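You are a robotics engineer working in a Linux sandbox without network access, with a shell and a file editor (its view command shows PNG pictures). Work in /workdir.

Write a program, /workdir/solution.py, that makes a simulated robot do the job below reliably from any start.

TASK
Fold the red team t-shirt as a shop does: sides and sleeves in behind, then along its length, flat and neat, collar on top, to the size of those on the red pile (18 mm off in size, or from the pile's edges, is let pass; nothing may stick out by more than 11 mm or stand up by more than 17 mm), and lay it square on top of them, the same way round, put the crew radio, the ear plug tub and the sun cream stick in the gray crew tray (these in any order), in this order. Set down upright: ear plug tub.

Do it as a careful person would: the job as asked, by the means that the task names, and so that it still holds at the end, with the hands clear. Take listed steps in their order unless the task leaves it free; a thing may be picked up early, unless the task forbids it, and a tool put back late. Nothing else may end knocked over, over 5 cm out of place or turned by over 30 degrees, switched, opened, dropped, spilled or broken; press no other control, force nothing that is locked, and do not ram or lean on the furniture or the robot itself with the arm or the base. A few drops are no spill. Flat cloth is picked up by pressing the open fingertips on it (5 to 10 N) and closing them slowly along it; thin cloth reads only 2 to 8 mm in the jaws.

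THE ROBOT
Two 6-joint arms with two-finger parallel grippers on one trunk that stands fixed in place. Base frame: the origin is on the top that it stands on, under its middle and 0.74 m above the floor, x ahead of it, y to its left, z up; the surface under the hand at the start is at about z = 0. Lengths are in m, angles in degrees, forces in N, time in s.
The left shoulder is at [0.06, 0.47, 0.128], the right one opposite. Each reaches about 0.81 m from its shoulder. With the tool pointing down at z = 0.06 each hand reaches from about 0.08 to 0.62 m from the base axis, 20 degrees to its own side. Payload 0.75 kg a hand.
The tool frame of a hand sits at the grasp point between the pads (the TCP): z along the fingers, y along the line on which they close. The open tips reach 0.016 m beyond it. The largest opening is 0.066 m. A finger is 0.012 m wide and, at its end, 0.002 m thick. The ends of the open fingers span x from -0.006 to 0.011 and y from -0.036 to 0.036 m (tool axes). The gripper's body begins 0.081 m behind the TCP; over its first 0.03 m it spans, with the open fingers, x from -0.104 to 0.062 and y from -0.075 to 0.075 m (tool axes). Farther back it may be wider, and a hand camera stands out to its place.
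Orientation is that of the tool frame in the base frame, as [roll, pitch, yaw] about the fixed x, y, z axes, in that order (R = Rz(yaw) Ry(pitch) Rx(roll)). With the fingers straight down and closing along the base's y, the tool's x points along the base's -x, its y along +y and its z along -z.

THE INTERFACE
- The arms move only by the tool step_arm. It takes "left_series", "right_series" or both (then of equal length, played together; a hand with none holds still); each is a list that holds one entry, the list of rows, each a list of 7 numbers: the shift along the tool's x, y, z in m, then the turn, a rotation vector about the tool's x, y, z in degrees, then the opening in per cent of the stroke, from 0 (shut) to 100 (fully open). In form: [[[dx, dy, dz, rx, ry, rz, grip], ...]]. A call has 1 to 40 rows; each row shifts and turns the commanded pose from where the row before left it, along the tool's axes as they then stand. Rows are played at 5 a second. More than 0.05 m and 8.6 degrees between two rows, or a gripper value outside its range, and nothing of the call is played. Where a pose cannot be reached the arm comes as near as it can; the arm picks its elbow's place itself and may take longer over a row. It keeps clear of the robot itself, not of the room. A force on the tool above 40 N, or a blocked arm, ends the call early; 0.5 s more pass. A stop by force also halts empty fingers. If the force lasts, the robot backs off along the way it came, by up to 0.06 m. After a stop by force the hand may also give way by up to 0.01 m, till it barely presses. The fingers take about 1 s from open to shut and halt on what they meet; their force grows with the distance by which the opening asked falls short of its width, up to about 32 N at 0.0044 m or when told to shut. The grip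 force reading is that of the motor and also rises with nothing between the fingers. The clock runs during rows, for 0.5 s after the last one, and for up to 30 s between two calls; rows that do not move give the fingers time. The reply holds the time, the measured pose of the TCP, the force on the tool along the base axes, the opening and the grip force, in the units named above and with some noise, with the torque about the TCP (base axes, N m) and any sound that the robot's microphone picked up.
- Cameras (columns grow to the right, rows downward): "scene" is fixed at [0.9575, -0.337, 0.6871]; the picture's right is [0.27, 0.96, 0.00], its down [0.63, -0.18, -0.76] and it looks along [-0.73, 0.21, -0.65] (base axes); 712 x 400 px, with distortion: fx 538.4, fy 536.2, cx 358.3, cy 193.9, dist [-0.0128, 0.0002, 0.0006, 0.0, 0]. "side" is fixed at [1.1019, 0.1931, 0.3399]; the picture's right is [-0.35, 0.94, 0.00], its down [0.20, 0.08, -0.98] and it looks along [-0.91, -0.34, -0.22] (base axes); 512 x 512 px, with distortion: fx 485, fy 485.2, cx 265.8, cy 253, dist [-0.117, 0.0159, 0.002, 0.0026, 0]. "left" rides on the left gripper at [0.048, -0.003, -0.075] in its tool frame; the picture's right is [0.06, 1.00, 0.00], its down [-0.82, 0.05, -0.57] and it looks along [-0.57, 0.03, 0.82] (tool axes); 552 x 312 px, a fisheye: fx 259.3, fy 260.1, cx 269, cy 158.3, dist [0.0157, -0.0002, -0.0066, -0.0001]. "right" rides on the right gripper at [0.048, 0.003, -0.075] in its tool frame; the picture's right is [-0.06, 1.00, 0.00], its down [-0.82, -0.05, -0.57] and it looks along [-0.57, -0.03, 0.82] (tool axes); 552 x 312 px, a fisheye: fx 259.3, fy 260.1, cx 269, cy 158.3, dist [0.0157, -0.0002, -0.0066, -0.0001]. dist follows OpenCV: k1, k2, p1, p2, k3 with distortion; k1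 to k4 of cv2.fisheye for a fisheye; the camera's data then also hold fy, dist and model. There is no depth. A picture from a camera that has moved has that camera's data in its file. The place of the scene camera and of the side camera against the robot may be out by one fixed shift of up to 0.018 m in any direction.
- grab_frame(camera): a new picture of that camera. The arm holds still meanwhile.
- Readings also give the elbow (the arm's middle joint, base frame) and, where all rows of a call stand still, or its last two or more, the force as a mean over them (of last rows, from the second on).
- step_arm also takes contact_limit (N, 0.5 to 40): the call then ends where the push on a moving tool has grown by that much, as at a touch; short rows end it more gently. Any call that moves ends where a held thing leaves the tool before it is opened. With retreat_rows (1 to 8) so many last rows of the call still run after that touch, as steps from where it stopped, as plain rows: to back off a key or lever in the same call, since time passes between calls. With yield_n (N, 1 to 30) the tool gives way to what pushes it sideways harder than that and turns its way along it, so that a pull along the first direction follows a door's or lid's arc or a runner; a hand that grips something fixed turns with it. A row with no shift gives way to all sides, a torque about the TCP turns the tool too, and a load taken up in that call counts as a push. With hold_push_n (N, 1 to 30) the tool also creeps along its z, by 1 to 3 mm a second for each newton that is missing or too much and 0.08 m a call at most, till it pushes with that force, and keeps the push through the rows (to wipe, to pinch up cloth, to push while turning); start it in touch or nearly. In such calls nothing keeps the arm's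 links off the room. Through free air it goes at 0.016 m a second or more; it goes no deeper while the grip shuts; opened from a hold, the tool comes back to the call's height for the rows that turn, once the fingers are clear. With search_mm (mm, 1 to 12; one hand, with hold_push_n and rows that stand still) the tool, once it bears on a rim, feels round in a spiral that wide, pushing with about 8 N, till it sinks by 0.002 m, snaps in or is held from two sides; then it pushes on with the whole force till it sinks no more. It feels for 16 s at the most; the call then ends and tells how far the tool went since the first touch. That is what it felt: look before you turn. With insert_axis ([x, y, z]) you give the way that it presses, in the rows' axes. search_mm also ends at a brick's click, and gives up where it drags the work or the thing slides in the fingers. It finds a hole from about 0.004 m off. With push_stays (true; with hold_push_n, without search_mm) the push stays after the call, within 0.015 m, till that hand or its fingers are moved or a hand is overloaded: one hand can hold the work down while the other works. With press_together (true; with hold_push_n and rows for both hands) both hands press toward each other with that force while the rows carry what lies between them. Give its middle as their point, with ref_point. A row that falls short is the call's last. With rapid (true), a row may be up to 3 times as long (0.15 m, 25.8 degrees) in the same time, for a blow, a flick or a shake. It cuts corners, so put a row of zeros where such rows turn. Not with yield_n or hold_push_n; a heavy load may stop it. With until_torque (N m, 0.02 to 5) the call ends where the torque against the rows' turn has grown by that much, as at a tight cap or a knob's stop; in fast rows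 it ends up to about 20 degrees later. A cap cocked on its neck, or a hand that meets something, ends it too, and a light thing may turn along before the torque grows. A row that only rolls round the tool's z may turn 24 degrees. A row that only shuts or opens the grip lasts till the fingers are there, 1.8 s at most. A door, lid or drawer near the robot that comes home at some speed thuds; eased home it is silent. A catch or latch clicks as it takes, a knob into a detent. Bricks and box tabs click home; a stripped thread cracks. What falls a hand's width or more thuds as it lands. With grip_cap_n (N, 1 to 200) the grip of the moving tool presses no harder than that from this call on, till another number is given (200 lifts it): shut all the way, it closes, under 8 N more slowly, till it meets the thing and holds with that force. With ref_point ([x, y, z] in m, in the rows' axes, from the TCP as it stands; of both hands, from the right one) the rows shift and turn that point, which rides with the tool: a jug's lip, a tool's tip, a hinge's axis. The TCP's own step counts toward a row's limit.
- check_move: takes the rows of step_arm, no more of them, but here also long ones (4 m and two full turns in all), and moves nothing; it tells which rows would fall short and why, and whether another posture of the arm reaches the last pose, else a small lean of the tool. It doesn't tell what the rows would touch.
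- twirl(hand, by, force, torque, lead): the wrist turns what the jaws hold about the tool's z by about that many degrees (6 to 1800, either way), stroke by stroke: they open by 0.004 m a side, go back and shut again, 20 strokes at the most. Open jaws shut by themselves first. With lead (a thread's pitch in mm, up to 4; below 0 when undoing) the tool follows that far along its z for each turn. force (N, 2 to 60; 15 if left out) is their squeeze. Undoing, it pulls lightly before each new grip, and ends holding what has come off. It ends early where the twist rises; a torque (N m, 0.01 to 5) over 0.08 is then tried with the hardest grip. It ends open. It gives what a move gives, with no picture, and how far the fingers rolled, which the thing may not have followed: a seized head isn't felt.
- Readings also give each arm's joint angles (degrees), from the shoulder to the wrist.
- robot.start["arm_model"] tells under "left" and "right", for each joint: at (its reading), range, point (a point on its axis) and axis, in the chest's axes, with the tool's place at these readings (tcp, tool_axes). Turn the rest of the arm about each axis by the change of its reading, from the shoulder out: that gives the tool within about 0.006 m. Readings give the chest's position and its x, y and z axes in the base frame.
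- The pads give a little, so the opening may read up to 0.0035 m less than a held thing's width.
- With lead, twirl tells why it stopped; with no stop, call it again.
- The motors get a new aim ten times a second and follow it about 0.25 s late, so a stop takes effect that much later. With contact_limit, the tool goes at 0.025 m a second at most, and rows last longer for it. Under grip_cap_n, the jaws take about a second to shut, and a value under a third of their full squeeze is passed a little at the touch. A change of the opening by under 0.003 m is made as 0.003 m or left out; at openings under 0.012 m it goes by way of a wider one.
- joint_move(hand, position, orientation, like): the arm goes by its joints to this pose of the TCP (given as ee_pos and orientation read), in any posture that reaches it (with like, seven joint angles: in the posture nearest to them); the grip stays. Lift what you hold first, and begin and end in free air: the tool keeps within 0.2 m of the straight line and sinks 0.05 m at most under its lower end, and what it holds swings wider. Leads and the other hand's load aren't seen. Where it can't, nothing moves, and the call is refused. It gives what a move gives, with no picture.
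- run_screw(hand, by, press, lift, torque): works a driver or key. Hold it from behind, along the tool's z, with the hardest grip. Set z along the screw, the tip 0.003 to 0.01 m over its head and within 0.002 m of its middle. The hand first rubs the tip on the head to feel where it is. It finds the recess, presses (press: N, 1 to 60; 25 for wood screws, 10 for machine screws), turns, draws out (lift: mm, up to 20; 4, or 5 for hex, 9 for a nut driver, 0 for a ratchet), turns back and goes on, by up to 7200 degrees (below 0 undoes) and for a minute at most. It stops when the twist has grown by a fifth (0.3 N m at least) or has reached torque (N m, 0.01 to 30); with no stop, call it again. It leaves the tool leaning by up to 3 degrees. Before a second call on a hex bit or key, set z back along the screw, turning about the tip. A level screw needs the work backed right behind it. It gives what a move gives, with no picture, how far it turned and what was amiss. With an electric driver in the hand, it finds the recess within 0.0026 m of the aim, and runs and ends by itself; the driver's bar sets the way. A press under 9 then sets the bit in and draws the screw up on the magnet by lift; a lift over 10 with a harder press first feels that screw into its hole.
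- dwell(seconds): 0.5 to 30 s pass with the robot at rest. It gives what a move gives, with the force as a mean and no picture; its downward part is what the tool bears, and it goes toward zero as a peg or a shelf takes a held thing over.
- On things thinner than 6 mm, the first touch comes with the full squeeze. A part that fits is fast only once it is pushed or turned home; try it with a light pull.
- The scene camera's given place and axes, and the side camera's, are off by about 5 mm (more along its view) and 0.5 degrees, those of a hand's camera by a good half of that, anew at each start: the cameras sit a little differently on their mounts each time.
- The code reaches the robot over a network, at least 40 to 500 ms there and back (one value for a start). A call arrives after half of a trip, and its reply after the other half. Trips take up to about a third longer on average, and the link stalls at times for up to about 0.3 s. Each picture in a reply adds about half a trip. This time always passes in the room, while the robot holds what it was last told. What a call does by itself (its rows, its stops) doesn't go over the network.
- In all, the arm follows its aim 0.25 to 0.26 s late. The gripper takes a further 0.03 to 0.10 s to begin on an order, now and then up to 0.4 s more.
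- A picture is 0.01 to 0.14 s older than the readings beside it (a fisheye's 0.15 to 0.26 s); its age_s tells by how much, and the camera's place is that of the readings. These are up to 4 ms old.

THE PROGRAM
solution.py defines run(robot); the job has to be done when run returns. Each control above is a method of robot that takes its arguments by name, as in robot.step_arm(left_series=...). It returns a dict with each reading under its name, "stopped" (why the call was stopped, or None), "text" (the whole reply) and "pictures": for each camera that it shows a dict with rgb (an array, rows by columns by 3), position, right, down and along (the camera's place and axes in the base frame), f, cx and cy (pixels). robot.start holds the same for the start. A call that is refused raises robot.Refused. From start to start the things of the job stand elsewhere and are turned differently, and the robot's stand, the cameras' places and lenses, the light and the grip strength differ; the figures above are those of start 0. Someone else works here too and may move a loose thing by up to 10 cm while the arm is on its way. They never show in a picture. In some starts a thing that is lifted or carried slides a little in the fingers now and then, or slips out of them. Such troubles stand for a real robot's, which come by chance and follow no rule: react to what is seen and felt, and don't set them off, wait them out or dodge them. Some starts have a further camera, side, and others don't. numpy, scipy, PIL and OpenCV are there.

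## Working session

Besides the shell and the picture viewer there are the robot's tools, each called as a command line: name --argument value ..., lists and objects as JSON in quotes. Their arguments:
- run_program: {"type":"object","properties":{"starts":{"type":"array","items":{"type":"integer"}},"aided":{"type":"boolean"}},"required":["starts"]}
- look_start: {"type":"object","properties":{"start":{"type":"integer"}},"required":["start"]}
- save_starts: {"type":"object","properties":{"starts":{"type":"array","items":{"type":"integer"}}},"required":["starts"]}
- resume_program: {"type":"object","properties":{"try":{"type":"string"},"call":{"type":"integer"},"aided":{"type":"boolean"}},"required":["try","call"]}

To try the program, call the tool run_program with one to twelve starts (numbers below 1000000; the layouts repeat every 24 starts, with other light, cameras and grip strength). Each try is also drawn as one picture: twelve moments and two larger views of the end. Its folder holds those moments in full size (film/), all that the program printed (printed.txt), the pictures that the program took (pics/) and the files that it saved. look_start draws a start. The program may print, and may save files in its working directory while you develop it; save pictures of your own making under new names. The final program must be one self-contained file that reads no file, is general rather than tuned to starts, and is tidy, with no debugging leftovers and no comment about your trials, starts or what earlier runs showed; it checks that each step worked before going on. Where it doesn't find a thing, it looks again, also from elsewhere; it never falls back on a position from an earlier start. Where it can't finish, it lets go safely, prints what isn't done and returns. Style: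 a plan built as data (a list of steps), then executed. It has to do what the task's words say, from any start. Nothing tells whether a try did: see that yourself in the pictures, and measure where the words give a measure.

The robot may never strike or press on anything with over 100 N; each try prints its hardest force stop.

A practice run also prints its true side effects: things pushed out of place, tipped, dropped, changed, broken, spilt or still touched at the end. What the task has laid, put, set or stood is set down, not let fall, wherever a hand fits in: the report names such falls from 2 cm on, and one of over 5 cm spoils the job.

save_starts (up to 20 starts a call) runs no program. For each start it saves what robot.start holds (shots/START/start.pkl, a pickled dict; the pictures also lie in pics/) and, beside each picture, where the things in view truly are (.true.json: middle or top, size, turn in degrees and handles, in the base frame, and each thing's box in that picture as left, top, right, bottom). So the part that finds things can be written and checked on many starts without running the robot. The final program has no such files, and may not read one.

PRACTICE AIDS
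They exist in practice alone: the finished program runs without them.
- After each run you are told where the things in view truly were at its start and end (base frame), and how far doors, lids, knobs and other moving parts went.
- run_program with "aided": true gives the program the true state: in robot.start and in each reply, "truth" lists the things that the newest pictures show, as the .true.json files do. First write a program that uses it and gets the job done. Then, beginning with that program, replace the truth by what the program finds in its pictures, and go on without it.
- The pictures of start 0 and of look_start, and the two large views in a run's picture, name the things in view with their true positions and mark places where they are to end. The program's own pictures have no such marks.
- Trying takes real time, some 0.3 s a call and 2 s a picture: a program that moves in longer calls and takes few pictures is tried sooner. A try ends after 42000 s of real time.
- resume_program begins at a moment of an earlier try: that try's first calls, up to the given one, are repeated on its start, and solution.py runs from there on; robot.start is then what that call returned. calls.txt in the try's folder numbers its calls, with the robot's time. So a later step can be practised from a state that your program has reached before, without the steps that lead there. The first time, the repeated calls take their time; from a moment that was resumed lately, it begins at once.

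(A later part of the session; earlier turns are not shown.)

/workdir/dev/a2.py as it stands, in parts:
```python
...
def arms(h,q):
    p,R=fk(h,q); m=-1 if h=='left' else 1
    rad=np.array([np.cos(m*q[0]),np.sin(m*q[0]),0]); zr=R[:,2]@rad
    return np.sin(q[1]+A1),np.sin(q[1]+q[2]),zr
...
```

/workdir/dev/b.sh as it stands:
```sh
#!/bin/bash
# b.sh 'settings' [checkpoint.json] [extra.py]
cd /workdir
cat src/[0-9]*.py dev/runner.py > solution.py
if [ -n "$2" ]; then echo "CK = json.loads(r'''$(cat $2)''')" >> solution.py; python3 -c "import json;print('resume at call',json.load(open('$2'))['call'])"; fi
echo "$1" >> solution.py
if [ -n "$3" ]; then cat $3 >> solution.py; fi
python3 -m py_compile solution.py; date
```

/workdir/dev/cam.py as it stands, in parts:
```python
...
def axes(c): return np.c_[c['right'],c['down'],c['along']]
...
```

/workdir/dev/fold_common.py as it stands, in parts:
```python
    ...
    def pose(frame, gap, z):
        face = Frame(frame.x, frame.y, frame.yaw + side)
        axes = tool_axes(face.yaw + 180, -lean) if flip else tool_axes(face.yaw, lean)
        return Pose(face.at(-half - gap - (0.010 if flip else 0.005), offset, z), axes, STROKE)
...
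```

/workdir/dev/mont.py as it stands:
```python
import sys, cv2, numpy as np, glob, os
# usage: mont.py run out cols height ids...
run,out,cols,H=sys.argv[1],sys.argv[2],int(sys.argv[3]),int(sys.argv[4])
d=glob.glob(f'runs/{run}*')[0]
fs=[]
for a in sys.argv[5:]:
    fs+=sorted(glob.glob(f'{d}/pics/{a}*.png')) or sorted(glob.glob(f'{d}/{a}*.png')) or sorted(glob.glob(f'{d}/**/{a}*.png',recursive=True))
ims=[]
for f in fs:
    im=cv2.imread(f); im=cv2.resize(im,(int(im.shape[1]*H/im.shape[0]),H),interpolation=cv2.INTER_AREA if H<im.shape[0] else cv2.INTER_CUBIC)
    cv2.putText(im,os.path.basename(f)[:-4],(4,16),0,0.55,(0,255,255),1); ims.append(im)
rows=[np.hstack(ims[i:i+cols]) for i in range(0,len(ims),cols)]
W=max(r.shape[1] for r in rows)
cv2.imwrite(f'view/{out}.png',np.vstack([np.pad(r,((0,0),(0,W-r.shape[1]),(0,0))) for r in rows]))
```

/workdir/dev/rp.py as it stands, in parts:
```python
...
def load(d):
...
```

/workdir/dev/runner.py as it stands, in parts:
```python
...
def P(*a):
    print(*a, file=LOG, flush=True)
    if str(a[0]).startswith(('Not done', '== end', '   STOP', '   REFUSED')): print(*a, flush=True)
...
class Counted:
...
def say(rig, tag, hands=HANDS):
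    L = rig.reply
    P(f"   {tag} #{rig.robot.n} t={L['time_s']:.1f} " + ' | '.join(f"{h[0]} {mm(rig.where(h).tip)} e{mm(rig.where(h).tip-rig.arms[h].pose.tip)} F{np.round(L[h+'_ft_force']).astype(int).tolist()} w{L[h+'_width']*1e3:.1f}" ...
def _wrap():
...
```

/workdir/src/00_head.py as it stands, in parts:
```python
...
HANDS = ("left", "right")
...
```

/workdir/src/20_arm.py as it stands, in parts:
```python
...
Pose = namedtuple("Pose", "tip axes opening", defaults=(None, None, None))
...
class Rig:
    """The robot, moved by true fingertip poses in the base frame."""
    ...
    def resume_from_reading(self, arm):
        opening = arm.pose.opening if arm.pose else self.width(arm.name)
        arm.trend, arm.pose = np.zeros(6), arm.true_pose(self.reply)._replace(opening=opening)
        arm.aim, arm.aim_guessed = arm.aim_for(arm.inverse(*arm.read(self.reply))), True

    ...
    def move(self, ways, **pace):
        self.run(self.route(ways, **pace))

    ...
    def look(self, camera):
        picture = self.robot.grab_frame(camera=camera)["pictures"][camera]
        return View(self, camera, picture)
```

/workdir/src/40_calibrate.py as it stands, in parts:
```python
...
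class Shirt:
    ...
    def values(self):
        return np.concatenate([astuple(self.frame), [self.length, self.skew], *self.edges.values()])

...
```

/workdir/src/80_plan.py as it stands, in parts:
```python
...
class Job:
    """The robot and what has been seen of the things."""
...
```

View /workdir/view/b.png

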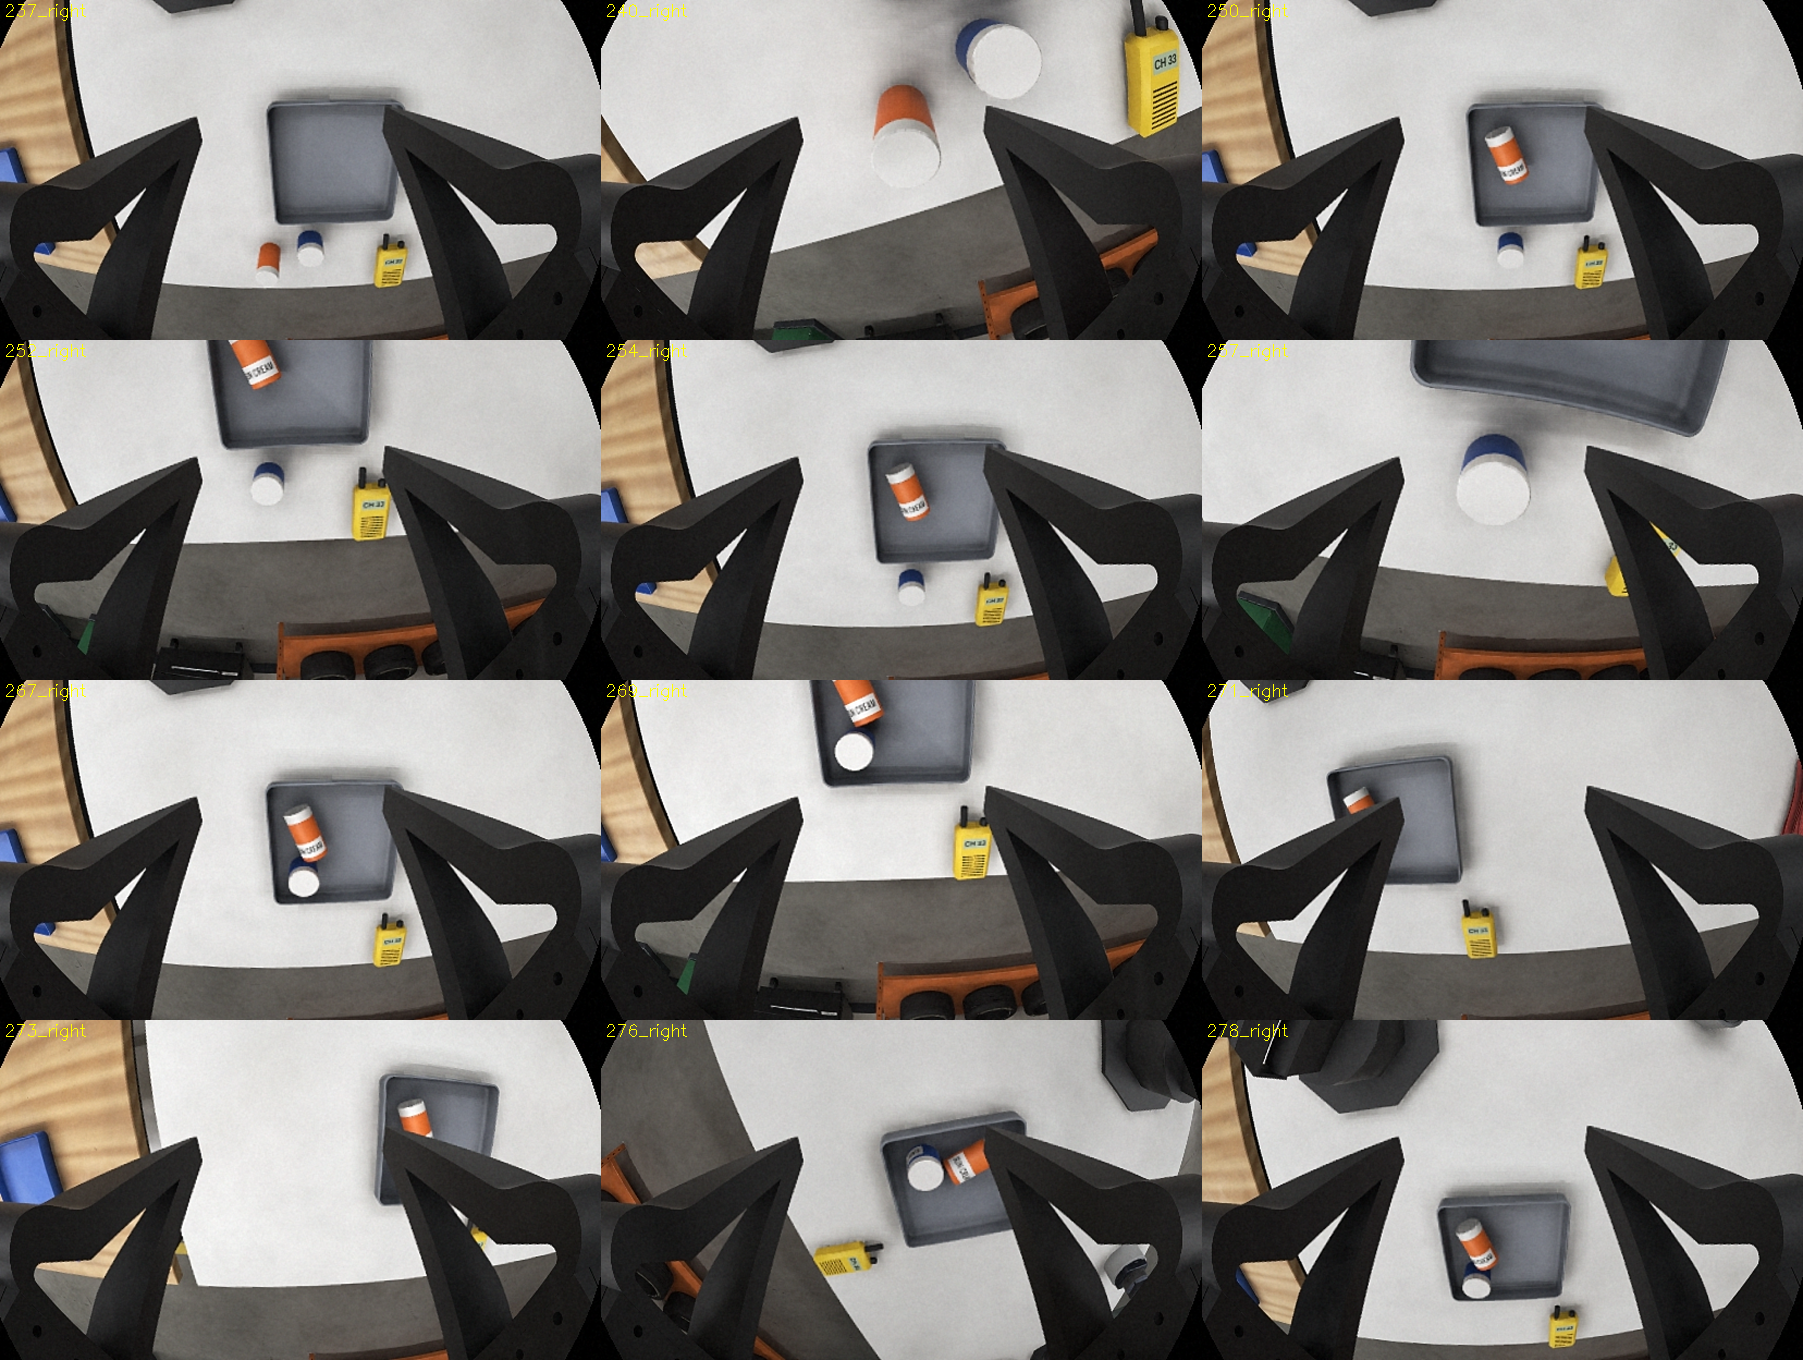

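```bash
cd /workdir; cat dev/fs.py; cat dev/x_res.py; cat dev/runner.py; OMP_NUM_THREADS=1 python3 dev/fs.py 077 087
```

```text
# fs.py run... : unaided runs; shirt after left fold and after length fold
import sys; sys.path.insert(0,'/workdir/dev')
from rp import *
from tl import top
from multiprocessing import Pool
def one(d):
    nm=d.split('/')[-1].replace('_start','/')
    try:
        rig,views=load(d)
        pairs=[(a,b) for a,b in zip(views,views[1:]) if a.camera=='left' and b.camera=='right' and b.n==a.n+1 and abs(tip(a)[1]-tip(b)[1])>160 and abs(tip(a)[0][2]-.22)<.012]
        long=[p for p in pairs if tip(p[0])[0][0]>.27]; short=[p for p in pairs if tip(p[0])[0][0]<.27]
        s=nm; ims=[]
        for p,L,E in ((long[-1],SHIRT_LENGTH,FOLDED_EDGE),(short[0],.244,FOLDED_EDGE)):
            m=(tip(p[0])[0]+tip(p[1])[0])/2; f=fit_shirt(list(p),Shirt(Frame(m[0]-L/2,m[1],0),L,{-1:E,1:E})).values; s+=' | '+sh(f)
            q=f.frame.shifted(.122); ims.append(np.hstack([top(cam(p[0]),q.x,q.y,q.yaw,.012)[:,:160],top(cam(p[1]),q.x,q.y,q.yaw,.012)[:,160:]]))
        cv2.putText(ims[0],nm,(2,12),0,0.45,(255,0,0),1)
        return s.replace(', ',','),np.vstack(ims)
    except Exception as e: return f'{nm} {e!r}',np.zeros((640,320,3),np.uint8)
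if __name__=='__main__':
    ds=[d for a in sys.argv[1:] for d in sorted(glob.glob(f'/workdir/runs/{a}*'))]
    rows=Pool(2).map(one,ds); print('\n'.join(r[0] for r in rows)); ims=[r[1] for r in rows]
    while len(ims)%6: ims.append(np.zeros_like(ims[0]))
    cv2.imwrite('/workdir/view/a.png',np.vstack([np.hstack(ims[i:i+6]) for i in range(0,len(ims),6)]))
CAL={197: [[0.011596900236237245, 0.008308598289700627, -0.004647172402446947, 0.4106175760420906, -0.05567601609258981, -0.0939333626971466], [-0.4791026270155589, -0.3180274770719738, 0.628430278221619, 1.1054587945737335, -0.23565068800417152, -2.3301617493386693, -0.000943006083228037, -0.0008951818329526978, -0.0008549096514246852, -0.0004729192175140854, -0.001841700910169212, 0.0011407237205666699, -0.39232594738882, -0.04526288874547147, 0.021811709209058852], [-0.2686201446749595, -0.11219962320427784, 0.254462366158106, 1.2482770922174278, 0.48897532963275847, -0.1504813495247996, -0.001137305722916238, 0.0006596320093820751, -0.0002287642780239357, 0.0003342645384563379, -0.0019443165715181904, 0.0006121069608046682, 0.19637325902905847, -0.3702574718906508, 0.03584172690336885]], 199: [[0.008534824936833881, 0.0014584783116893805, -0.008778480738003733, 0.360334883968869, 0.08477282458211771, -0.4936046706735943], [-0.7222242718455519, 0.05499046973554124, -0.017718667640588104, 3.4683453252053624, 0.45984126987310664, 0.6230575090210155, -0.0002746109642823408, -0.0012569755486508294, -0.00014717929482311974, 0.0016687700929908606, -0.00024075032418337957, -0.0020448153537278115, -0.19751666806336013, 0.2514339720267399, 0.006064716093307633], [0.4937502394859903, -0.014692379088877888, -0.24688467246828075, -0.19760868766151263, -0.9586534685684799, 2.779627905766405, -0.0012861103968612377, 0.0012143993812744809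, -0.0004437820560662524, -0.0007038878670700618, -0.0018594519103067092, -7.967895789399898e-05, -0.10343669485792173, -0.0862187458105986, 0.04950339870373808]]}

def run(robot):
    _wrap()
    s = 197 if robot.start['time_s'] > 200 else 199
    rig = Rig(Counted(robot, 0)); job = Job(rig)
    rig.scene_errors = np.array(CAL[s][0])
    for h, e in zip(HANDS, CAL[s][1:]):
        a = rig.arms[h]; a.errors = np.array(e); rig.resume_from_reading(a); a.pose = a.pose._replace(opening=0)
    def see(tag):
        say(rig, tag); snap(rig); rig.look('left'); rig.look('right'); truths(rig)
    see('held')
    out = heading(0); base = {h: a.pose.tip.copy() for h, a in rig.arms.items()}
    for group in (((0.004, 0, 0.019), (0.012, 0, 0.026), (0.022, 0.006, None)), ((0.03, 0.03, None),), ((0.025, 0.12, None),)):
        rig.move({h: [Pose(base[h] + away * out + rise * UP, None, o) for away, rise, o in group] for h in HANDS}, speed=0.12)
        see(str(group[-1]))
    rig.park(); see('parked')
    pickle.dump(VIEWS, open('v.pkl', 'wb'))

# ======================= dev runner =======================
import pickle, json, time, sys
from numpy import array
np.set_printoptions(linewidth=200, suppress=True, precision=4)
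T0 = time.time(); VIEWS = []; CK = None; ONLY = None; STOP = None; SNAP = True; VERBOSE = True; SIDES = ('length', 'lay')
LOG = open('log.txt', 'w')
def P(*a):
    print(*a, file=LOG, flush=True)
    if str(a[0]).startswith(('Not done', '== end', '   STOP', '   REFUSED')): print(*a, flush=True)
def mm(x): return np.round(np.asarray(x, float) * 1e3).astype(int).tolist()
def fr(f): return f'({f.x*1e3:.0f},{f.y*1e3:.0f},{f.yaw:.1f})' if f else 'None'
def sh(s): return f'{fr(s.frame)} len {s.length*1e3:.0f} skew {s.skew*1e3:.0f} ' + ' '.join(f'{k}:{mm(v)}' for k, v in s.edges.items())
class Counted:
    def __init__(s, robot, n=0): s._r = robot; s.n = n; s.start = robot.start; s.Refused = robot.Refused; s.truth = robot.start.get('truth'); s.merged = {}
    def __getattr__(s, name):
        f = getattr(s._r, name)
        def g(*a, **k):
            s.n += 1
            try: r = f(*a, **k)
            except s._r.Refused as e: P('   REFUSED', name, e); raise
            if r.get('truth'):
                s.truth = r['truth']
                if r.get('pictures'): s.merged.update({(t['name'], 'folded' in t['name'] and t['centre'][2] > 0.02): t for t in r['truth'] if 'centre' in t})
            if r.get('stopped') or 'out of reach' in r['text']: P('   STOP', s.n, name, r.get('stopped'), '|', r['text'][:300].replace('\n', ' '))
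            if r.get('sound') or r.get('heard'): P('   SOUND', s.n, r.get('sound') or r.get('heard'))
            return r
        return g
def say(rig, tag, hands=HANDS):
    L = rig.reply
    P(f"   {tag} #{rig.robot.n} t={L['time_s']:.1f} " + ' | '.join(f"{h[0]} {mm(rig.where(h).tip)} e{mm(rig.where(h).tip-rig.arms[h].pose.tip)} F{np.round(L[h+'_ft_force']).astype(int).tolist()} w{L[h+'_width']*1e3:.1f}" for h in hands))
def _wrap():
    g = globals()
    pp0 = g['push_pile']
    def pp(job, face, push, longest):
        P(f'   PUSH way {face.way} len {min(longest, push.length)*1e3:.0f}/{push.length*1e3:.0f} bend {push.first:.1f} {push.last:.1f} slant {push.slant:.1f} from {fr(job.pile)}'); pp0(job, face, push, longest); P('      -> pile', fr(job.pile))
    g['push_pile'] = pp
    look0, play0, fs0, fp0, st0, mo0 = Rig.look, Rig.play, g['fit_shirt'], g['fit_place'], g['spot_thing'], g['match_outline']
    def look(rig, camera):
        v = look0(rig, camera); p, A = v.place(); c = dict(v.picture); c['position'] = p; c['right'], c['down'], c['along'] = A.T; c['name'] = camera; c['truth'] = rig.robot.truth; c['call'] = rig.robot.n
        VIEWS.append(c); return v
    def play(rig, rows, **o):
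        r = play0(rig, rows, **o)
        if VERBOSE and min(p[-1].tip[2] for p in rows.values()) < 0.075 or any(rig.arms[h].pose.opening == 0 for h in rows): say(rig, sys._getframe(3).f_code.co_name[:10] if sys._getframe(2).f_code.co_name == 'move' else sys._getframe(1).f_code.co_name[:10], list(rows))
        return r
    def fs(views, guess):
        f = fs0(views, guess); P(f'   shirt guess {sh(guess)}\n   shirt fit   {sh(f.values)} misfit {f.misfit:.1f} seen {f.seen:.2f} [view {len(VIEWS)-1}]'); return f
    def fp(views, colour, outline, guess):
        f = fp0(views, colour, outline, guess); P(f"   {'pile' if colour is RED else 'tray'} guess {fr(guess)} fit {fr(f.values)} misfit {f.misfit:.1f} seen {f.seen:.2f} [view {len(VIEWS)-1}]"); return f
    def st(view, thing):
        r = st0(view, thing); P(f"   spot {thing.name} {fr(r.frame) + ('' if r.shape is thing.shapes[0] else ' LYING') if r else None} [view {len(VIEWS)-1}]"); return r
    def mo(*a, **k):
        r = mo0(*a, **k); P(f'   match {fr(r[0])} {r[1]:.2f}'); return r
    Rig.look, Rig.play, g['fit_shirt'], g['fit_place'], g['spot_thing'], g['match_outline'] = look, play, fs, fp, st, mo
def snap(rig, cams=('scene', 'side')):
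    for c in cams:
        if c in rig.robot.start['pictures'] or c == 'scene':
            try: rig.look(c)
            except rig.robot.Refused: pass
def save(job, name, done):
    rig = job.rig
    with np.printoptions(precision=17, suppress=False):
        d = dict(call=rig.robot.n, done=sorted(x for x in done if x), scene=rig.scene_errors.tolist(), job={k: repr(getattr(job, k)) for k in ('shirt', 'pile', 'pile_home')})
    for h, a in rig.arms.items():
        d[h] = dict(errors=a.errors.tolist(), aim=[x.tolist() for x in a.aim], pose=[a.pose.tip.tolist(), a.pose.axes.tolist(), float(a.pose.opening)], trend=a.trend.tolist())
    json.dump(d, open(f'ck_{name}.json', 'w'))
def load(job, d):
    rig = job.rig; rig.scene_errors = np.array(d['scene'])
    for h, a in rig.arms.items():
        e = d[h]; a.errors = np.array(e['errors']); a.aim = tuple(np.array(x) for x in e['aim']); a.pose = Pose(np.array(e['pose'][0]), np.array(e['pose'][1]), e['pose'][2]); a.trend = np.array(e['trend']); a.aim_guessed = False
    for k, v in d['job'].items(): setattr(job, k, eval(v))
def truths(rig):
    for t in rig.robot.merged.values():
        if t['name'] == 'red team t-shirt': P('   TRUE shirt corners', [mm(p) for p in t['corners']], 'own', [mm(p) for p in t['own_corners']], 'neck', mm(t['neck']), 'top', t['top_z'])
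        elif any(k in t['name'] for k in ('folded', 'pile', 'tray', 'radio', 'tub', 'stick')) and 'centre' in t: P('   TRUE', t['name'], mm(t['centre']), t.get('yaw'), t.get('tilt', ''))
def run(robot):
    _wrap()
    job, done = Job(Rig(Counted(robot, CK['call'] if CK else 0))), {None}
    if CK: load(job, CK); done |= set(CK['done'])
    for step in PLAN:
        if step.name in done or (ONLY and step.name not in ONLY): continue
        if step.needs not in done and not ONLY: P('Not done:', step.what); continue
        P(f"== {step.name} t={job.rig.reply['time_s']:.0f} real={time.time()-T0:.0f} call={job.rig.robot.n}"); VIEWS.clear(); ok = True
        try:
            perform(job, step); done.add(step.name)
        except (Failed, robot.Refused) as trouble:
            P(f'Not done: {step.what} ({trouble})'); ok = False; snap(job.rig); let_go(job.rig)
        finally:
            if step.name in SIDES and job.shirt: sides(job)
            if SNAP and step.name not in ('shirt', 'pile', 'stick', 'tub', 'radio'): snap(job.rig); truths(job.rig)
            pickle.dump(VIEWS, open(step.name + '.pkl', 'wb')); save(job, step.name, done)
        if step.name == 'shirt' and ok: P('   open shirt', sh(job.shirt))
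        if step.name == STOP or (not ok and STOP): break
    P(f"== end t={job.rig.reply['time_s']:.0f} real={time.time()-T0:.0f} call={job.rig.robot.n}")
def sides(job, near=True):
    """low views of the shirt from both sides and from the collar end"""
    rig, s = job.rig, job.shirt; f = s.frame; z = s.level + 0.035
    mid = min(s.length, 0.3) / 2
    try:
        look_from(rig, {h: Pose(f.at(mid, a.side * 0.22, z + 0.12), tool_axes(f.yaw - 90 * a.side, 0), STROKE) for h, a in rig.arms.items()})
        look_from(rig, {h: Pose(f.at(mid, a.side * 0.19, z + 0.03), tool_axes(f.yaw - 90 * a.side, 25), STROKE) for h, a in rig.arms.items()})
        rig.move({h: [Pose(f.at(mid, a.side * 0.22, z + 0.14))] for h, a in rig.arms.items()}, speed=TRAVEL)
        rig.park()
        if s.level:
            look_from(rig, {'left': Pose(f.at(-0.10, 0, z + 0.1), tool_axes(f.yaw, 0), STROKE)})
            look_from(rig, {'left': Pose(f.at(-0.09, 0, z + 0.03), tool_axes(f.yaw, 22), STROKE)})
            rig.move({'left': [Pose(f.at(-0.09, 0, z + 0.15))]}, speed=TRAVEL); rig.park(['left'])
    except Failed as e: P('   sides failed', e)
077/192 | (82,36,0.4) len 491 skew -2 -1:[100,94,101] 1:[100,94,101] | (93,32,1.1) len 242 skew 4 -1:[98,104,97] 1:[96,109,95]
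077/193 | (83,46,-0.0) len 494 skew -2 -1:[98,94,100] 1:[98,93,101] | (99,52,-2.1) len 241 skew -2 -1:[89,106,91] 1:[91,103,93]
077/194 | (83,21,-0.4) len 493 skew -0 -1:[94,90,99] 1:[93,92,98] | (98,19,-0.5) len 238 skew -0 -1:[94,99,85] 1:[91,105,83]
077/195 | (87,37,1.8) len 495 skew -0 -1:[100,95,106] 1:[99,98,105] | (96,28,3.9) len 241 skew 2 -1:[94,109,96] 1:[95,107,97]
077/196 | (82,41,0.1) len 492 skew -0 -1:[99,99,100] 1:[100,97,101] | (89,43,-0.7) len 244 skew -2 -1:[90,108,94] 1:[92,103,96]
077/197 | (81,37,0.9) len 491 skew -1 -1:[101,99,101] 1:[102,97,103] | (86,39,-0.3) len 249 skew -1 -1:[96,112,94] 1:[100,103,98]
077/198 | (85,36,0.6) len 491 skew -2 -1:[101,93,100] 1:[101,92,100] | (98,39,-0.8) len 239 skew -1 -1:[98,106,91] 1:[99,104,93]
077/199 | (86,36,1.2) len 491 skew 0 -1:[98,91,102] 1:[99,90,103] | (82,91,6.7) len 263 skew -27 -1:[75,82,94] 1:[76,79,95]
077/200 | (75,38,0.7) len 492 skew -0 -1:[98,95,102] 1:[97,96,101] | (87,50,-3.3) len 239 skew -5 -1:[85,113,88] 1:[94,95,98]
077/201 | (84,36,1.2) len 488 skew -1 -1:[92,92,102] 1:[93,90,103] | (89,40,-1.1) len 250 skew -6 -1:[81,105,92] 1:[85,97,96]
077/202 | (83,42,-0.2) len 492 skew -2 -1:[99,97,104] 1:[100,95,105] | (100,38,0.0) len 240 skew -4 -1:[92,110,94] 1:[98,99,99]
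077/203 | (84,45,0.0) len 496 skew -0 -1:[93,94,95] 1:[93,93,95] | (98,63,-5.5) len 239 skew -7 -1:[82,108,86] 1:[90,90,95]
087/216 | (83,31,1.6) len 493 skew 1 -1:[93,91,101] 1:[92,93,100] | (94,36,-0.6) len 240 skew -5 -1:[75,115,86] 1:[79,107,90]
087/217 | (81,48,-0.7) len 491 skew -3 -1:[95,96,105] 1:[97,93,107] | (90,39,0.6) len 243 skew 1 -1:[88,102,95] 1:[85,109,92]
087/218 | (87,8,0.6) len 490 skew 3 -1:[100,97,104] 1:[99,98,103] | (101,32,-4.4) len 238 skew -6 -1:[86,114,90] 1:[94,97,98]
087/219 | (88,33,1.2) len 491 skew -1 -1:[98,94,103] 1:[98,93,103] | (102,32,0.9) len 241 skew 1 -1:[95,101,95] 1:[92,107,92]
087/220 | (79,39,0.2) len 492 skew -2 -1:[94,94,102] 1:[95,92,103] | (91,43,-1.0) len 242 skew -1 -1:[91,102,93] 1:[88,106,91]
087/221 | (78,46,-0.4) len 492 skew -2 -1:[93,93,102] 1:[92,95,101] | (87,38,1.3) len 242 skew 2 -1:[87,100,90] 1:[84,104,88]
087/222 | (84,37,1.5) len 491 skew 0 -1:[97,95,100] 1:[98,94,100] | (98,38,0.6) len 239 skew -3 -1:[93,107,92] 1:[96,101,96]
087/223 | (79,33,1.2) len 495 skew -3 -1:[102,93,103] 1:[100,96,102] | (92,46,-3.3) len 239 skew -9 -1:[93,116,94] 1:[96,111,96]
087/224 | (74,35,1.3) len 495 skew -2 -1:[95,99,98] 1:[96,96,99] | (82,28,2.2) len 243 skew -0 -1:[91,100,95] 1:[91,100,95]
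087/225 | (78,40,-0.9) len 492 skew -7 -1:[99,95,98] 1:[100,93,99] | (92,34,-0.4) len 241 skew 4 -1:[95,95,94] 1:[88,109,87]
087/226 | (83,31,2.0) len 492 skew 4 -1:[100,93,102] 1:[98,96,101] | (93,43,-1.3) len 239 skew -4 -1:[92,109,93] 1:[97,99,98]
087/227 | (82,38,1.1) len 494 skew -0 -1:[94,94,101] 1:[95,93,102] | (97,46,-1.5) len 239 skew -5 -1:[90,105,92] 1:[93,99,95]
```

View /workdir/view/a.png

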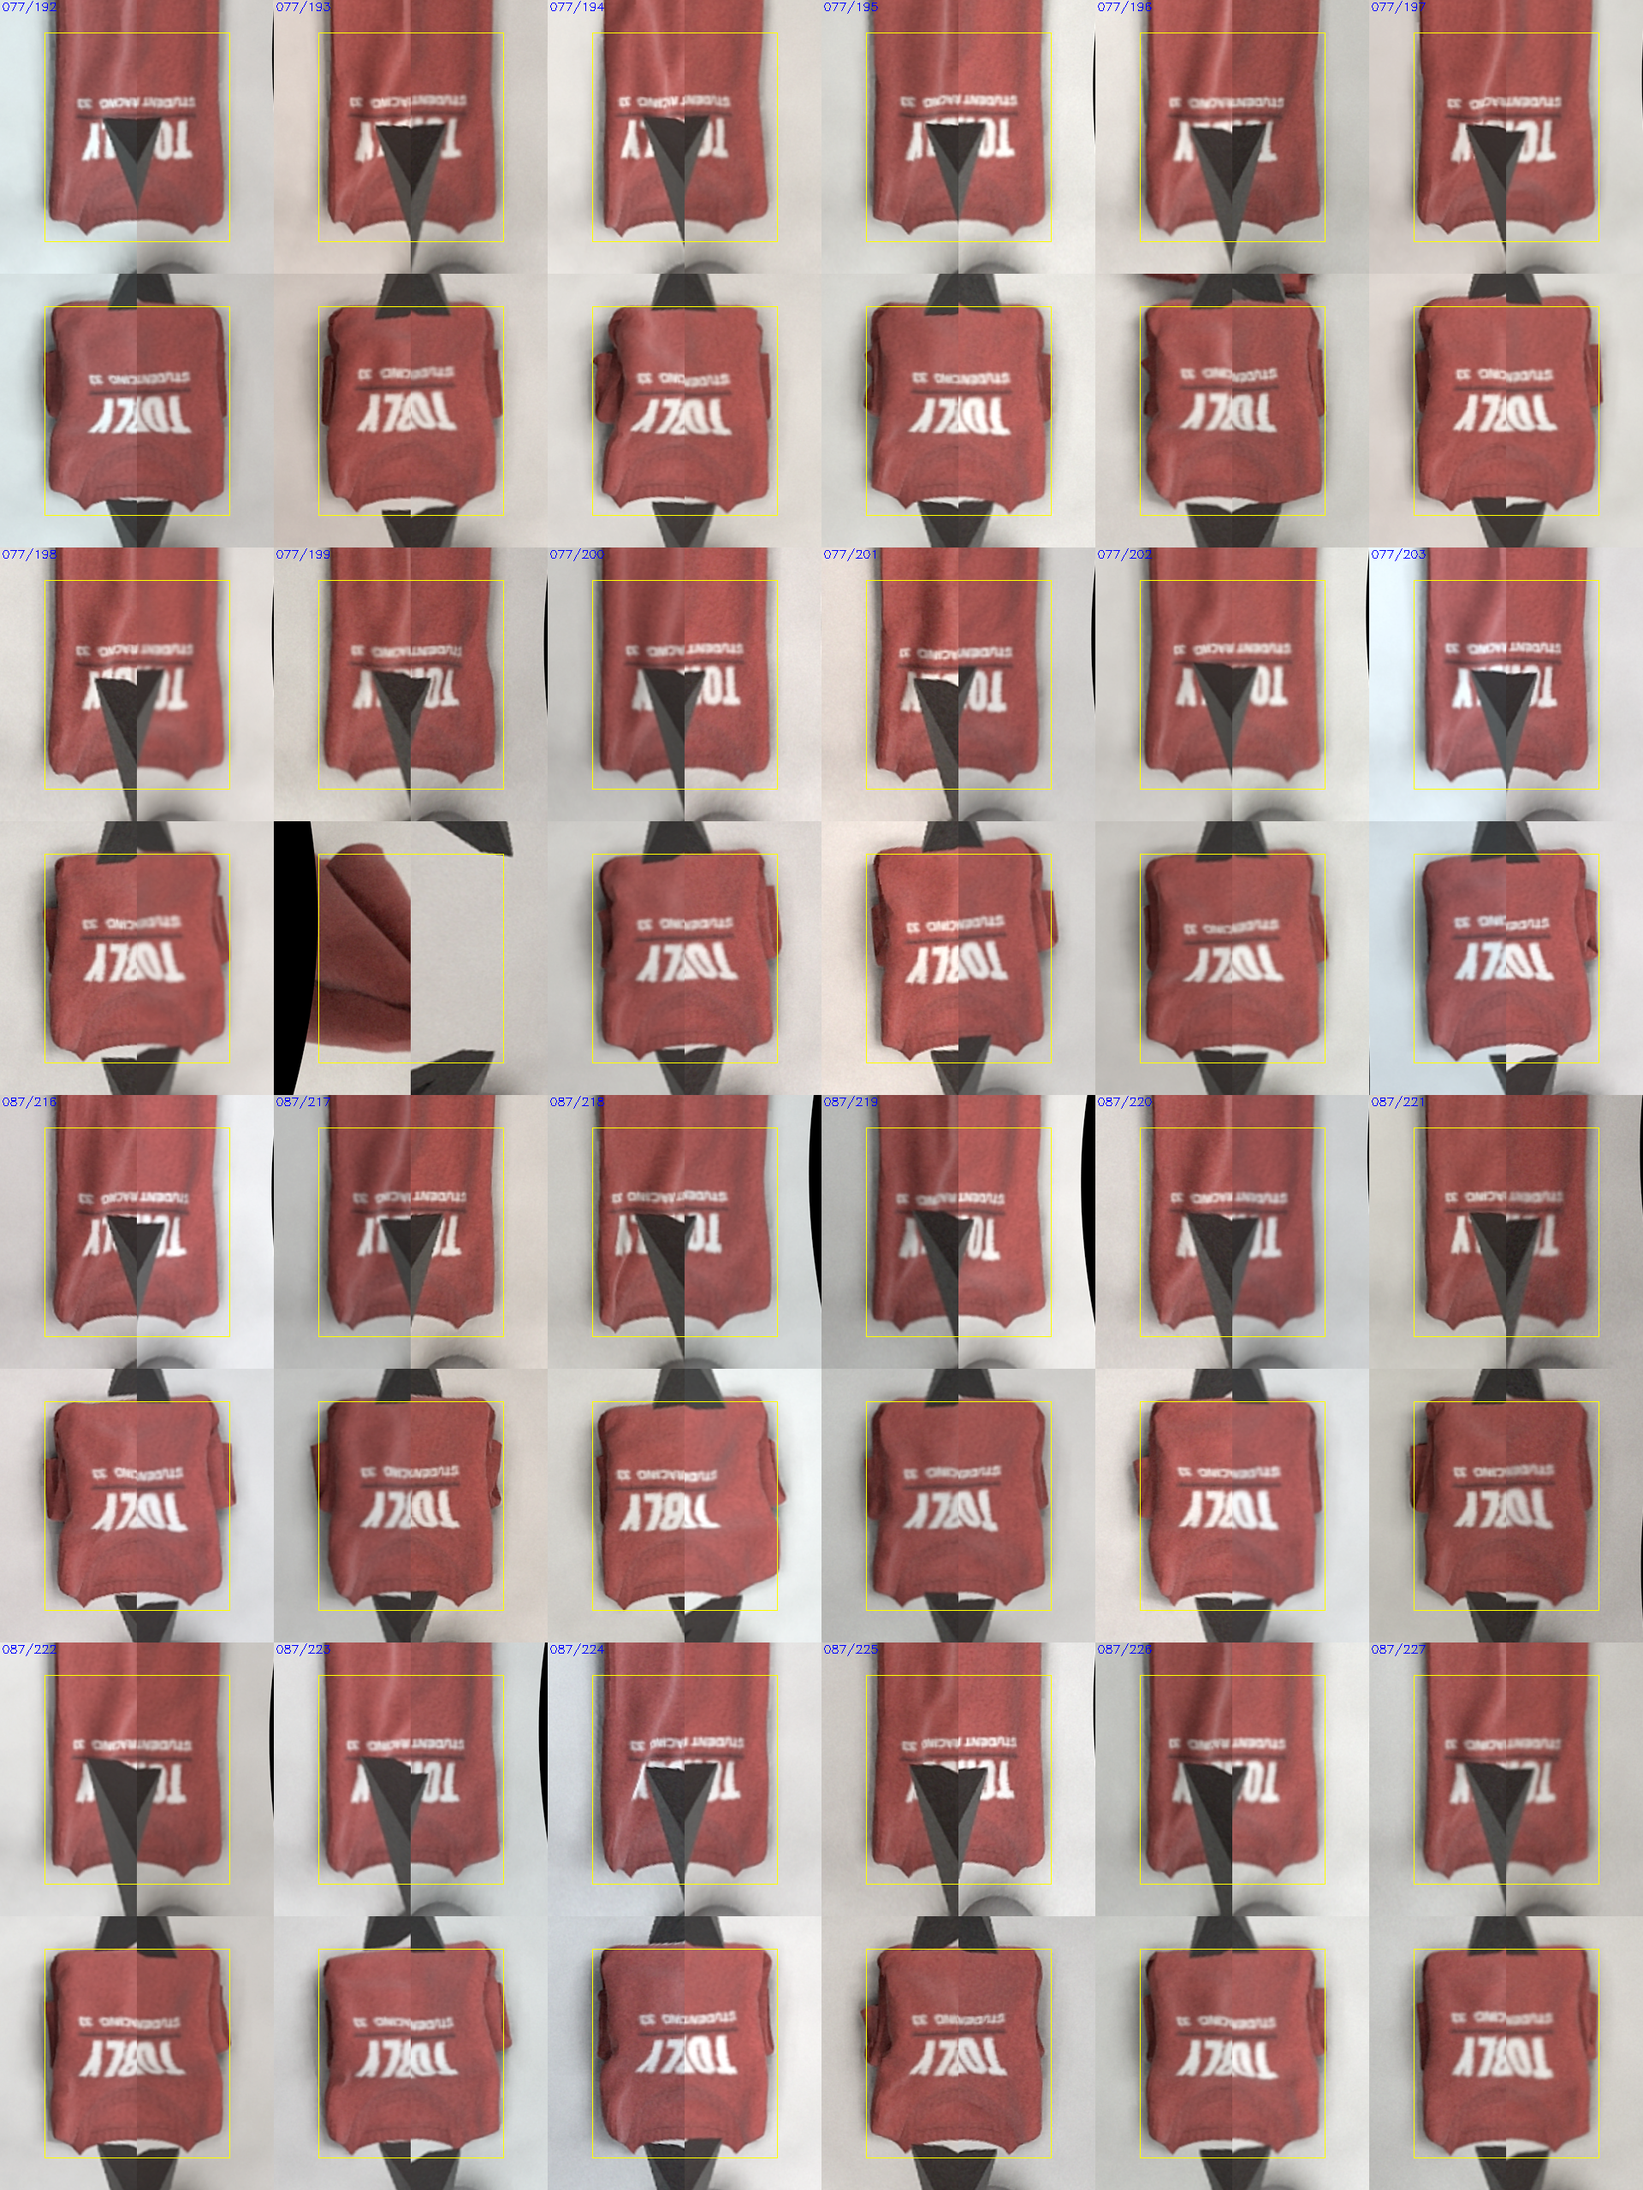

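```bash
cd /workdir && python3 - <<'E'
import pickle
s,l,r,o=pickle.load(open('runs/087_start225/cal.pkl','rb'))
open('dev/x_stick.py','w').write(f"CAL={[list(map(float,x)) for x in (s,l,r)]}\n"+'''
def run(robot):
    _wrap()
    rig = Rig(Counted(robot, 207)); job = Job(rig)
    rig.scene_errors = np.array(CAL[0])
    for h, e in zip(HANDS, CAL[1:]):
        a = rig.arms[h]; a.errors = np.array(e); rig.resume_from_reading(a)
    a = rig.arms['right']; a.pose = a.pose._replace(opening=0)
    def see(tag):
        say(rig, tag, ['right']); rig.look('right'); rig.look('scene')
        for t in rig.robot.merged.values():
            if 'stick' in t['name']: P('   TRUE', {k: v for k, v in t.items() if k != 'box'})
        P('   axes', a.pose.axes[:, 2], 'grip', rig.reply['right_grip_force'])
    see('lifted')
    p0 = a.pose.tip.copy(); goal = np.array([0.342, -0.348, p0[2]])
    for s in (0.25, 0.5, 1):
        rig.move({'right': [Pose(p0 + s * (goal - p0))]}, speed=0.12); see(str(s))
    pickle.dump(VIEWS, open('v.pkl', 'wb'))
''')
E
dev/b.sh "" "" dev/x_stick.py
```

```text
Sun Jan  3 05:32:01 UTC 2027
```

resume_program --try "087_start225" --call 207 --aided true

```text
start 225: the program ran to its end; ended at 400 s after 11 calls; force stops 0; side effects: te sun is still touched; picture: runs/088_start225/film.png
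truly, at the start (base frame, m): red team t-shirt middle [0.371, 0.1, 0.002], its own corners (two of the hem, then the upper outer ends) [[0.631, -0.082, 0.002], [0.631, 0.282, 0.003], [0.244, 0.374, 0.003], [0.244, -0.174, 0.003]], the middle of its top edge [0.147, 0.1, 0.002], 100% lying open; crew radio middle [0.572, -0.193, 0.015], turned 92.0 degrees; gray crew tray top [0.385, -0.3, 0.004], turned 90.0 degrees; ear plug tub middle [0.528, -0.337, 0.023], turned 80.0 degrees; sun cream stick middle [0.548, -0.406, 0.035], turned 70.0 degrees; gray crew tray middle [0.385, -0.3, 0.015], turned 90.0 degrees
truly, at the end (base frame, m): red team t-shirt middle [0.377, 0.535, 0.052], its own corners (two of the hem, then the upper outer ends) [[0.241, 0.508, 0.043], [0.278, 0.606, 0.048], [0.307, 0.494, 0.055], [0.342, 0.59, 0.051]], the middle of its top edge [0.258, 0.551, 0.047], 29% lying open; crew radio middle [0.572, -0.193, 0.015], turned 92.0 degrees; gray crew tray top [0.385, -0.3, 0.004], turned 90.0 degrees; ear plug tub middle [0.528, -0.337, 0.023], turned 80.0 degrees; sun cream stick middle [0.364, -0.358, 0.058], turned 66.0 degrees; gray crew tray middle [0.385, -0.3, 0.015], turned 90.0 degrees; folded team t-shirt middle [0.36, 0.545, 0.031], turned 79.0 degrees; folded team t-shirt middle [0.359, 0.552, 0.01], turned 80.0 degrees
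```

```bash
cd /workdir; cut -c1-330 runs/088_start225/log.txt; ls runs/088_start225/pics | tail -12; python3 dev/mont.py 088_start225 b 4 260 $(ls runs/088_start225/pics | grep png | tail -8 | sed 's/.png//')
```

```text
   lifted #207 t=394.7 r [554, -410, 66] e[0, 0, 0] F[2, 0, -5] w36.1
   TRUE {'name': 'sun cream stick', 'centre': [0.548, -0.408, 0.035], 'size': [0.036, 0.036, 0.07], 'yaw': 67.0, 'tilt': 0, 'foot_top_z': [0.0, 0.07]}
   axes [-0.0037 -0.0029 -1.    ] grip 0.2
   run #210 t=396.1 r [505, -396, 74] e[3, -1, 8] F[9, 2, -1] w35.1
   0.25 #210 t=396.1 r [505, -396, 74] e[3, -1, 8] F[9, 2, -1] w35.1
   TRUE {'name': 'sun cream stick', 'centre': [0.499, -0.394, 0.042], 'size': [0.036, 0.036, 0.07], 'yaw': 67.0, 'tilt': 1, 'foot_top_z': [0.007, 0.078]}
   axes [-0.0037 -0.0029 -1.    ] grip 9.5
   run #213 t=397.6 r [451, -379, 74] e[3, 0, 8] F[7, 2, -2] w35.0
   0.5 #213 t=397.6 r [451, -379, 74] e[3, 0, 8] F[7, 2, -2] w35.0
   TRUE {'name': 'sun cream stick', 'centre': [0.47, -0.388, 0.055], 'size': [0.036, 0.036, 0.07], 'yaw': 65.0, 'tilt': 56, 'foot_top_z': [0.02, 0.091]}
   axes [-0.0037 -0.0029 -1.    ] grip 9.6
   run #216 t=399.9 r [341, -347, 71] e[-1, 1, 4] F[6, 4, 0] w34.9
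   1 #216 t=399.9 r [341, -347, 71] e[-1, 1, 4] F[6, 4, 0] w34.9
   TRUE {'name': 'sun cream stick', 'centre': [0.364, -0.358, 0.058], 'size': [0.036, 0.036, 0.07], 'yaw': 66.0, 'tilt': 68, 'foot_top_z': [0.026, 0.089]}
   axes [-0.0037 -0.0029 -1.    ] grip 9.9
250_right.json
250_right.png
251_scene.json
251_scene.png
253_right.json
253_right.png
254_scene.json
254_scene.png
256_right.json
256_right.png
257_scene.json
257_scene.png
```

View /workdir/view/b.png

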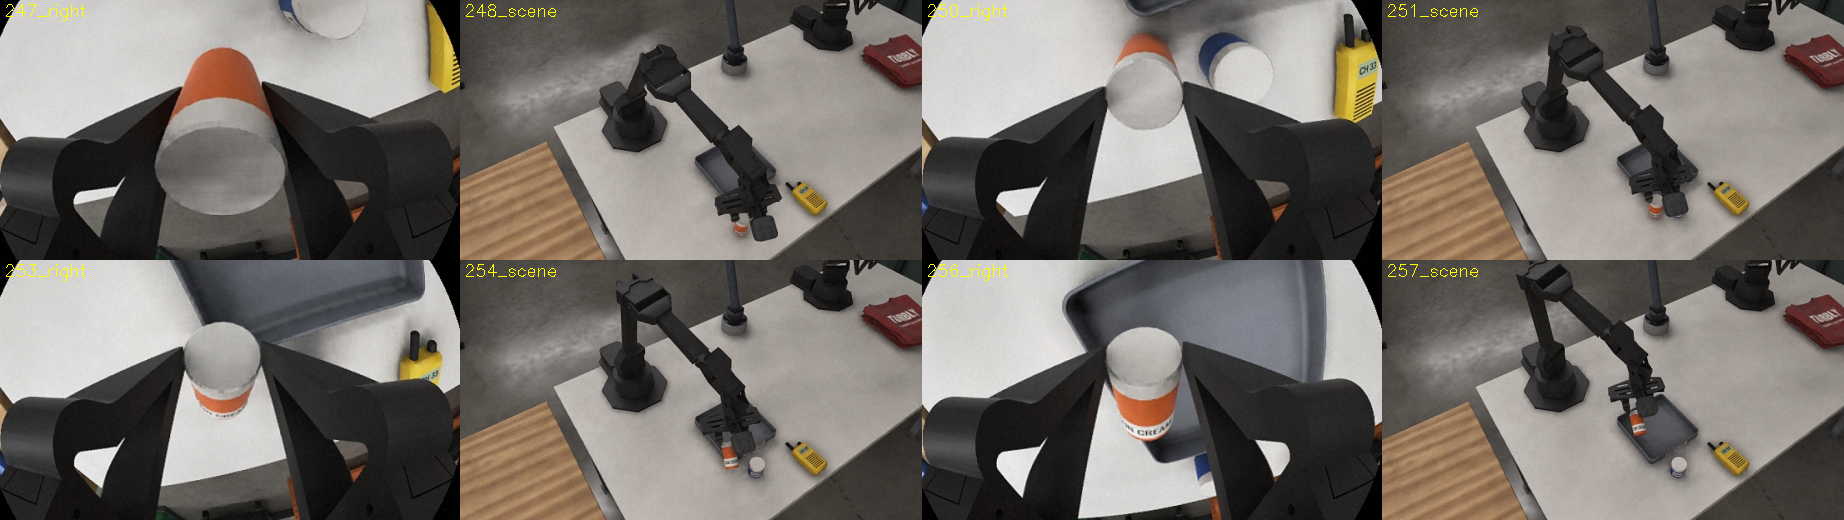

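```bash
cd /workdir; python3 - <<'E'
import glob
for d in sorted(glob.glob('runs/087_*')):
    L=[l.split() for l in open(d+'/calls.txt')]
    L=[(int(l[0]),float(l[1]),l[3]) for l in L if l[0].isdigit()]
    # last triple of grab_frames = check before the lay pinch
    i=[k for k in range(len(L)-2) if all(L[k+j][2]=='grab_frame' for j in range(3))][-1]
    print(d[-3:], L[i+2][0], ' '.join(f"{L[k][1]-L[k-1][1]:.1f}{L[k][2][0] if L[k][2]!='step_arm' else ''}" for k in range(i+3,i+13)))
E
```

```text
216 131 2.2 4.2 4.8 2.9 3.6 2.6 0.4g 0.4g 2.5 4.3
217 129 1.5 3.3 2.8 4.4 2.5 3.5 0.8j 0.9j 2.4 0.2g
218 121 1.6 4.1 4.4 2.4 3.7 2.4 0.1g 0.2g 2.1 4.1
219 126 2.8 4.3 4.9 3.0 3.7 2.7 0.5g 0.6g 2.5 4.5
220 129 2.6 5.0 4.9 2.7 3.9 2.7 0.4g 0.6g 2.6 4.3
221 126 2.4 4.2 4.7 2.7 3.7 2.9 0.3g 0.6g 2.6 4.2
222 126 1.4 4.7 4.5 2.4 3.4 2.6 0.1g 0.1g 2.3 4.0
223 132 1.7 4.1 4.4 2.3 3.4 2.4 0.0g 0.2g 2.0 4.1
224 126 2.7 4.8 4.9 2.9 3.8 2.8 0.5g 0.7g 2.6 4.3
225 132 2.2 4.1 4.6 2.4 3.4 2.4 0.0g 0.2g 2.0 3.9
226 126 2.6 3.1 2.2 4.6 2.5 3.5 0.9j 0.8j 2.5 0.2g
227 129 1.8 3.5 2.4 4.6 2.7 3.5 1.0j 1.0j 2.7 0.3g
```

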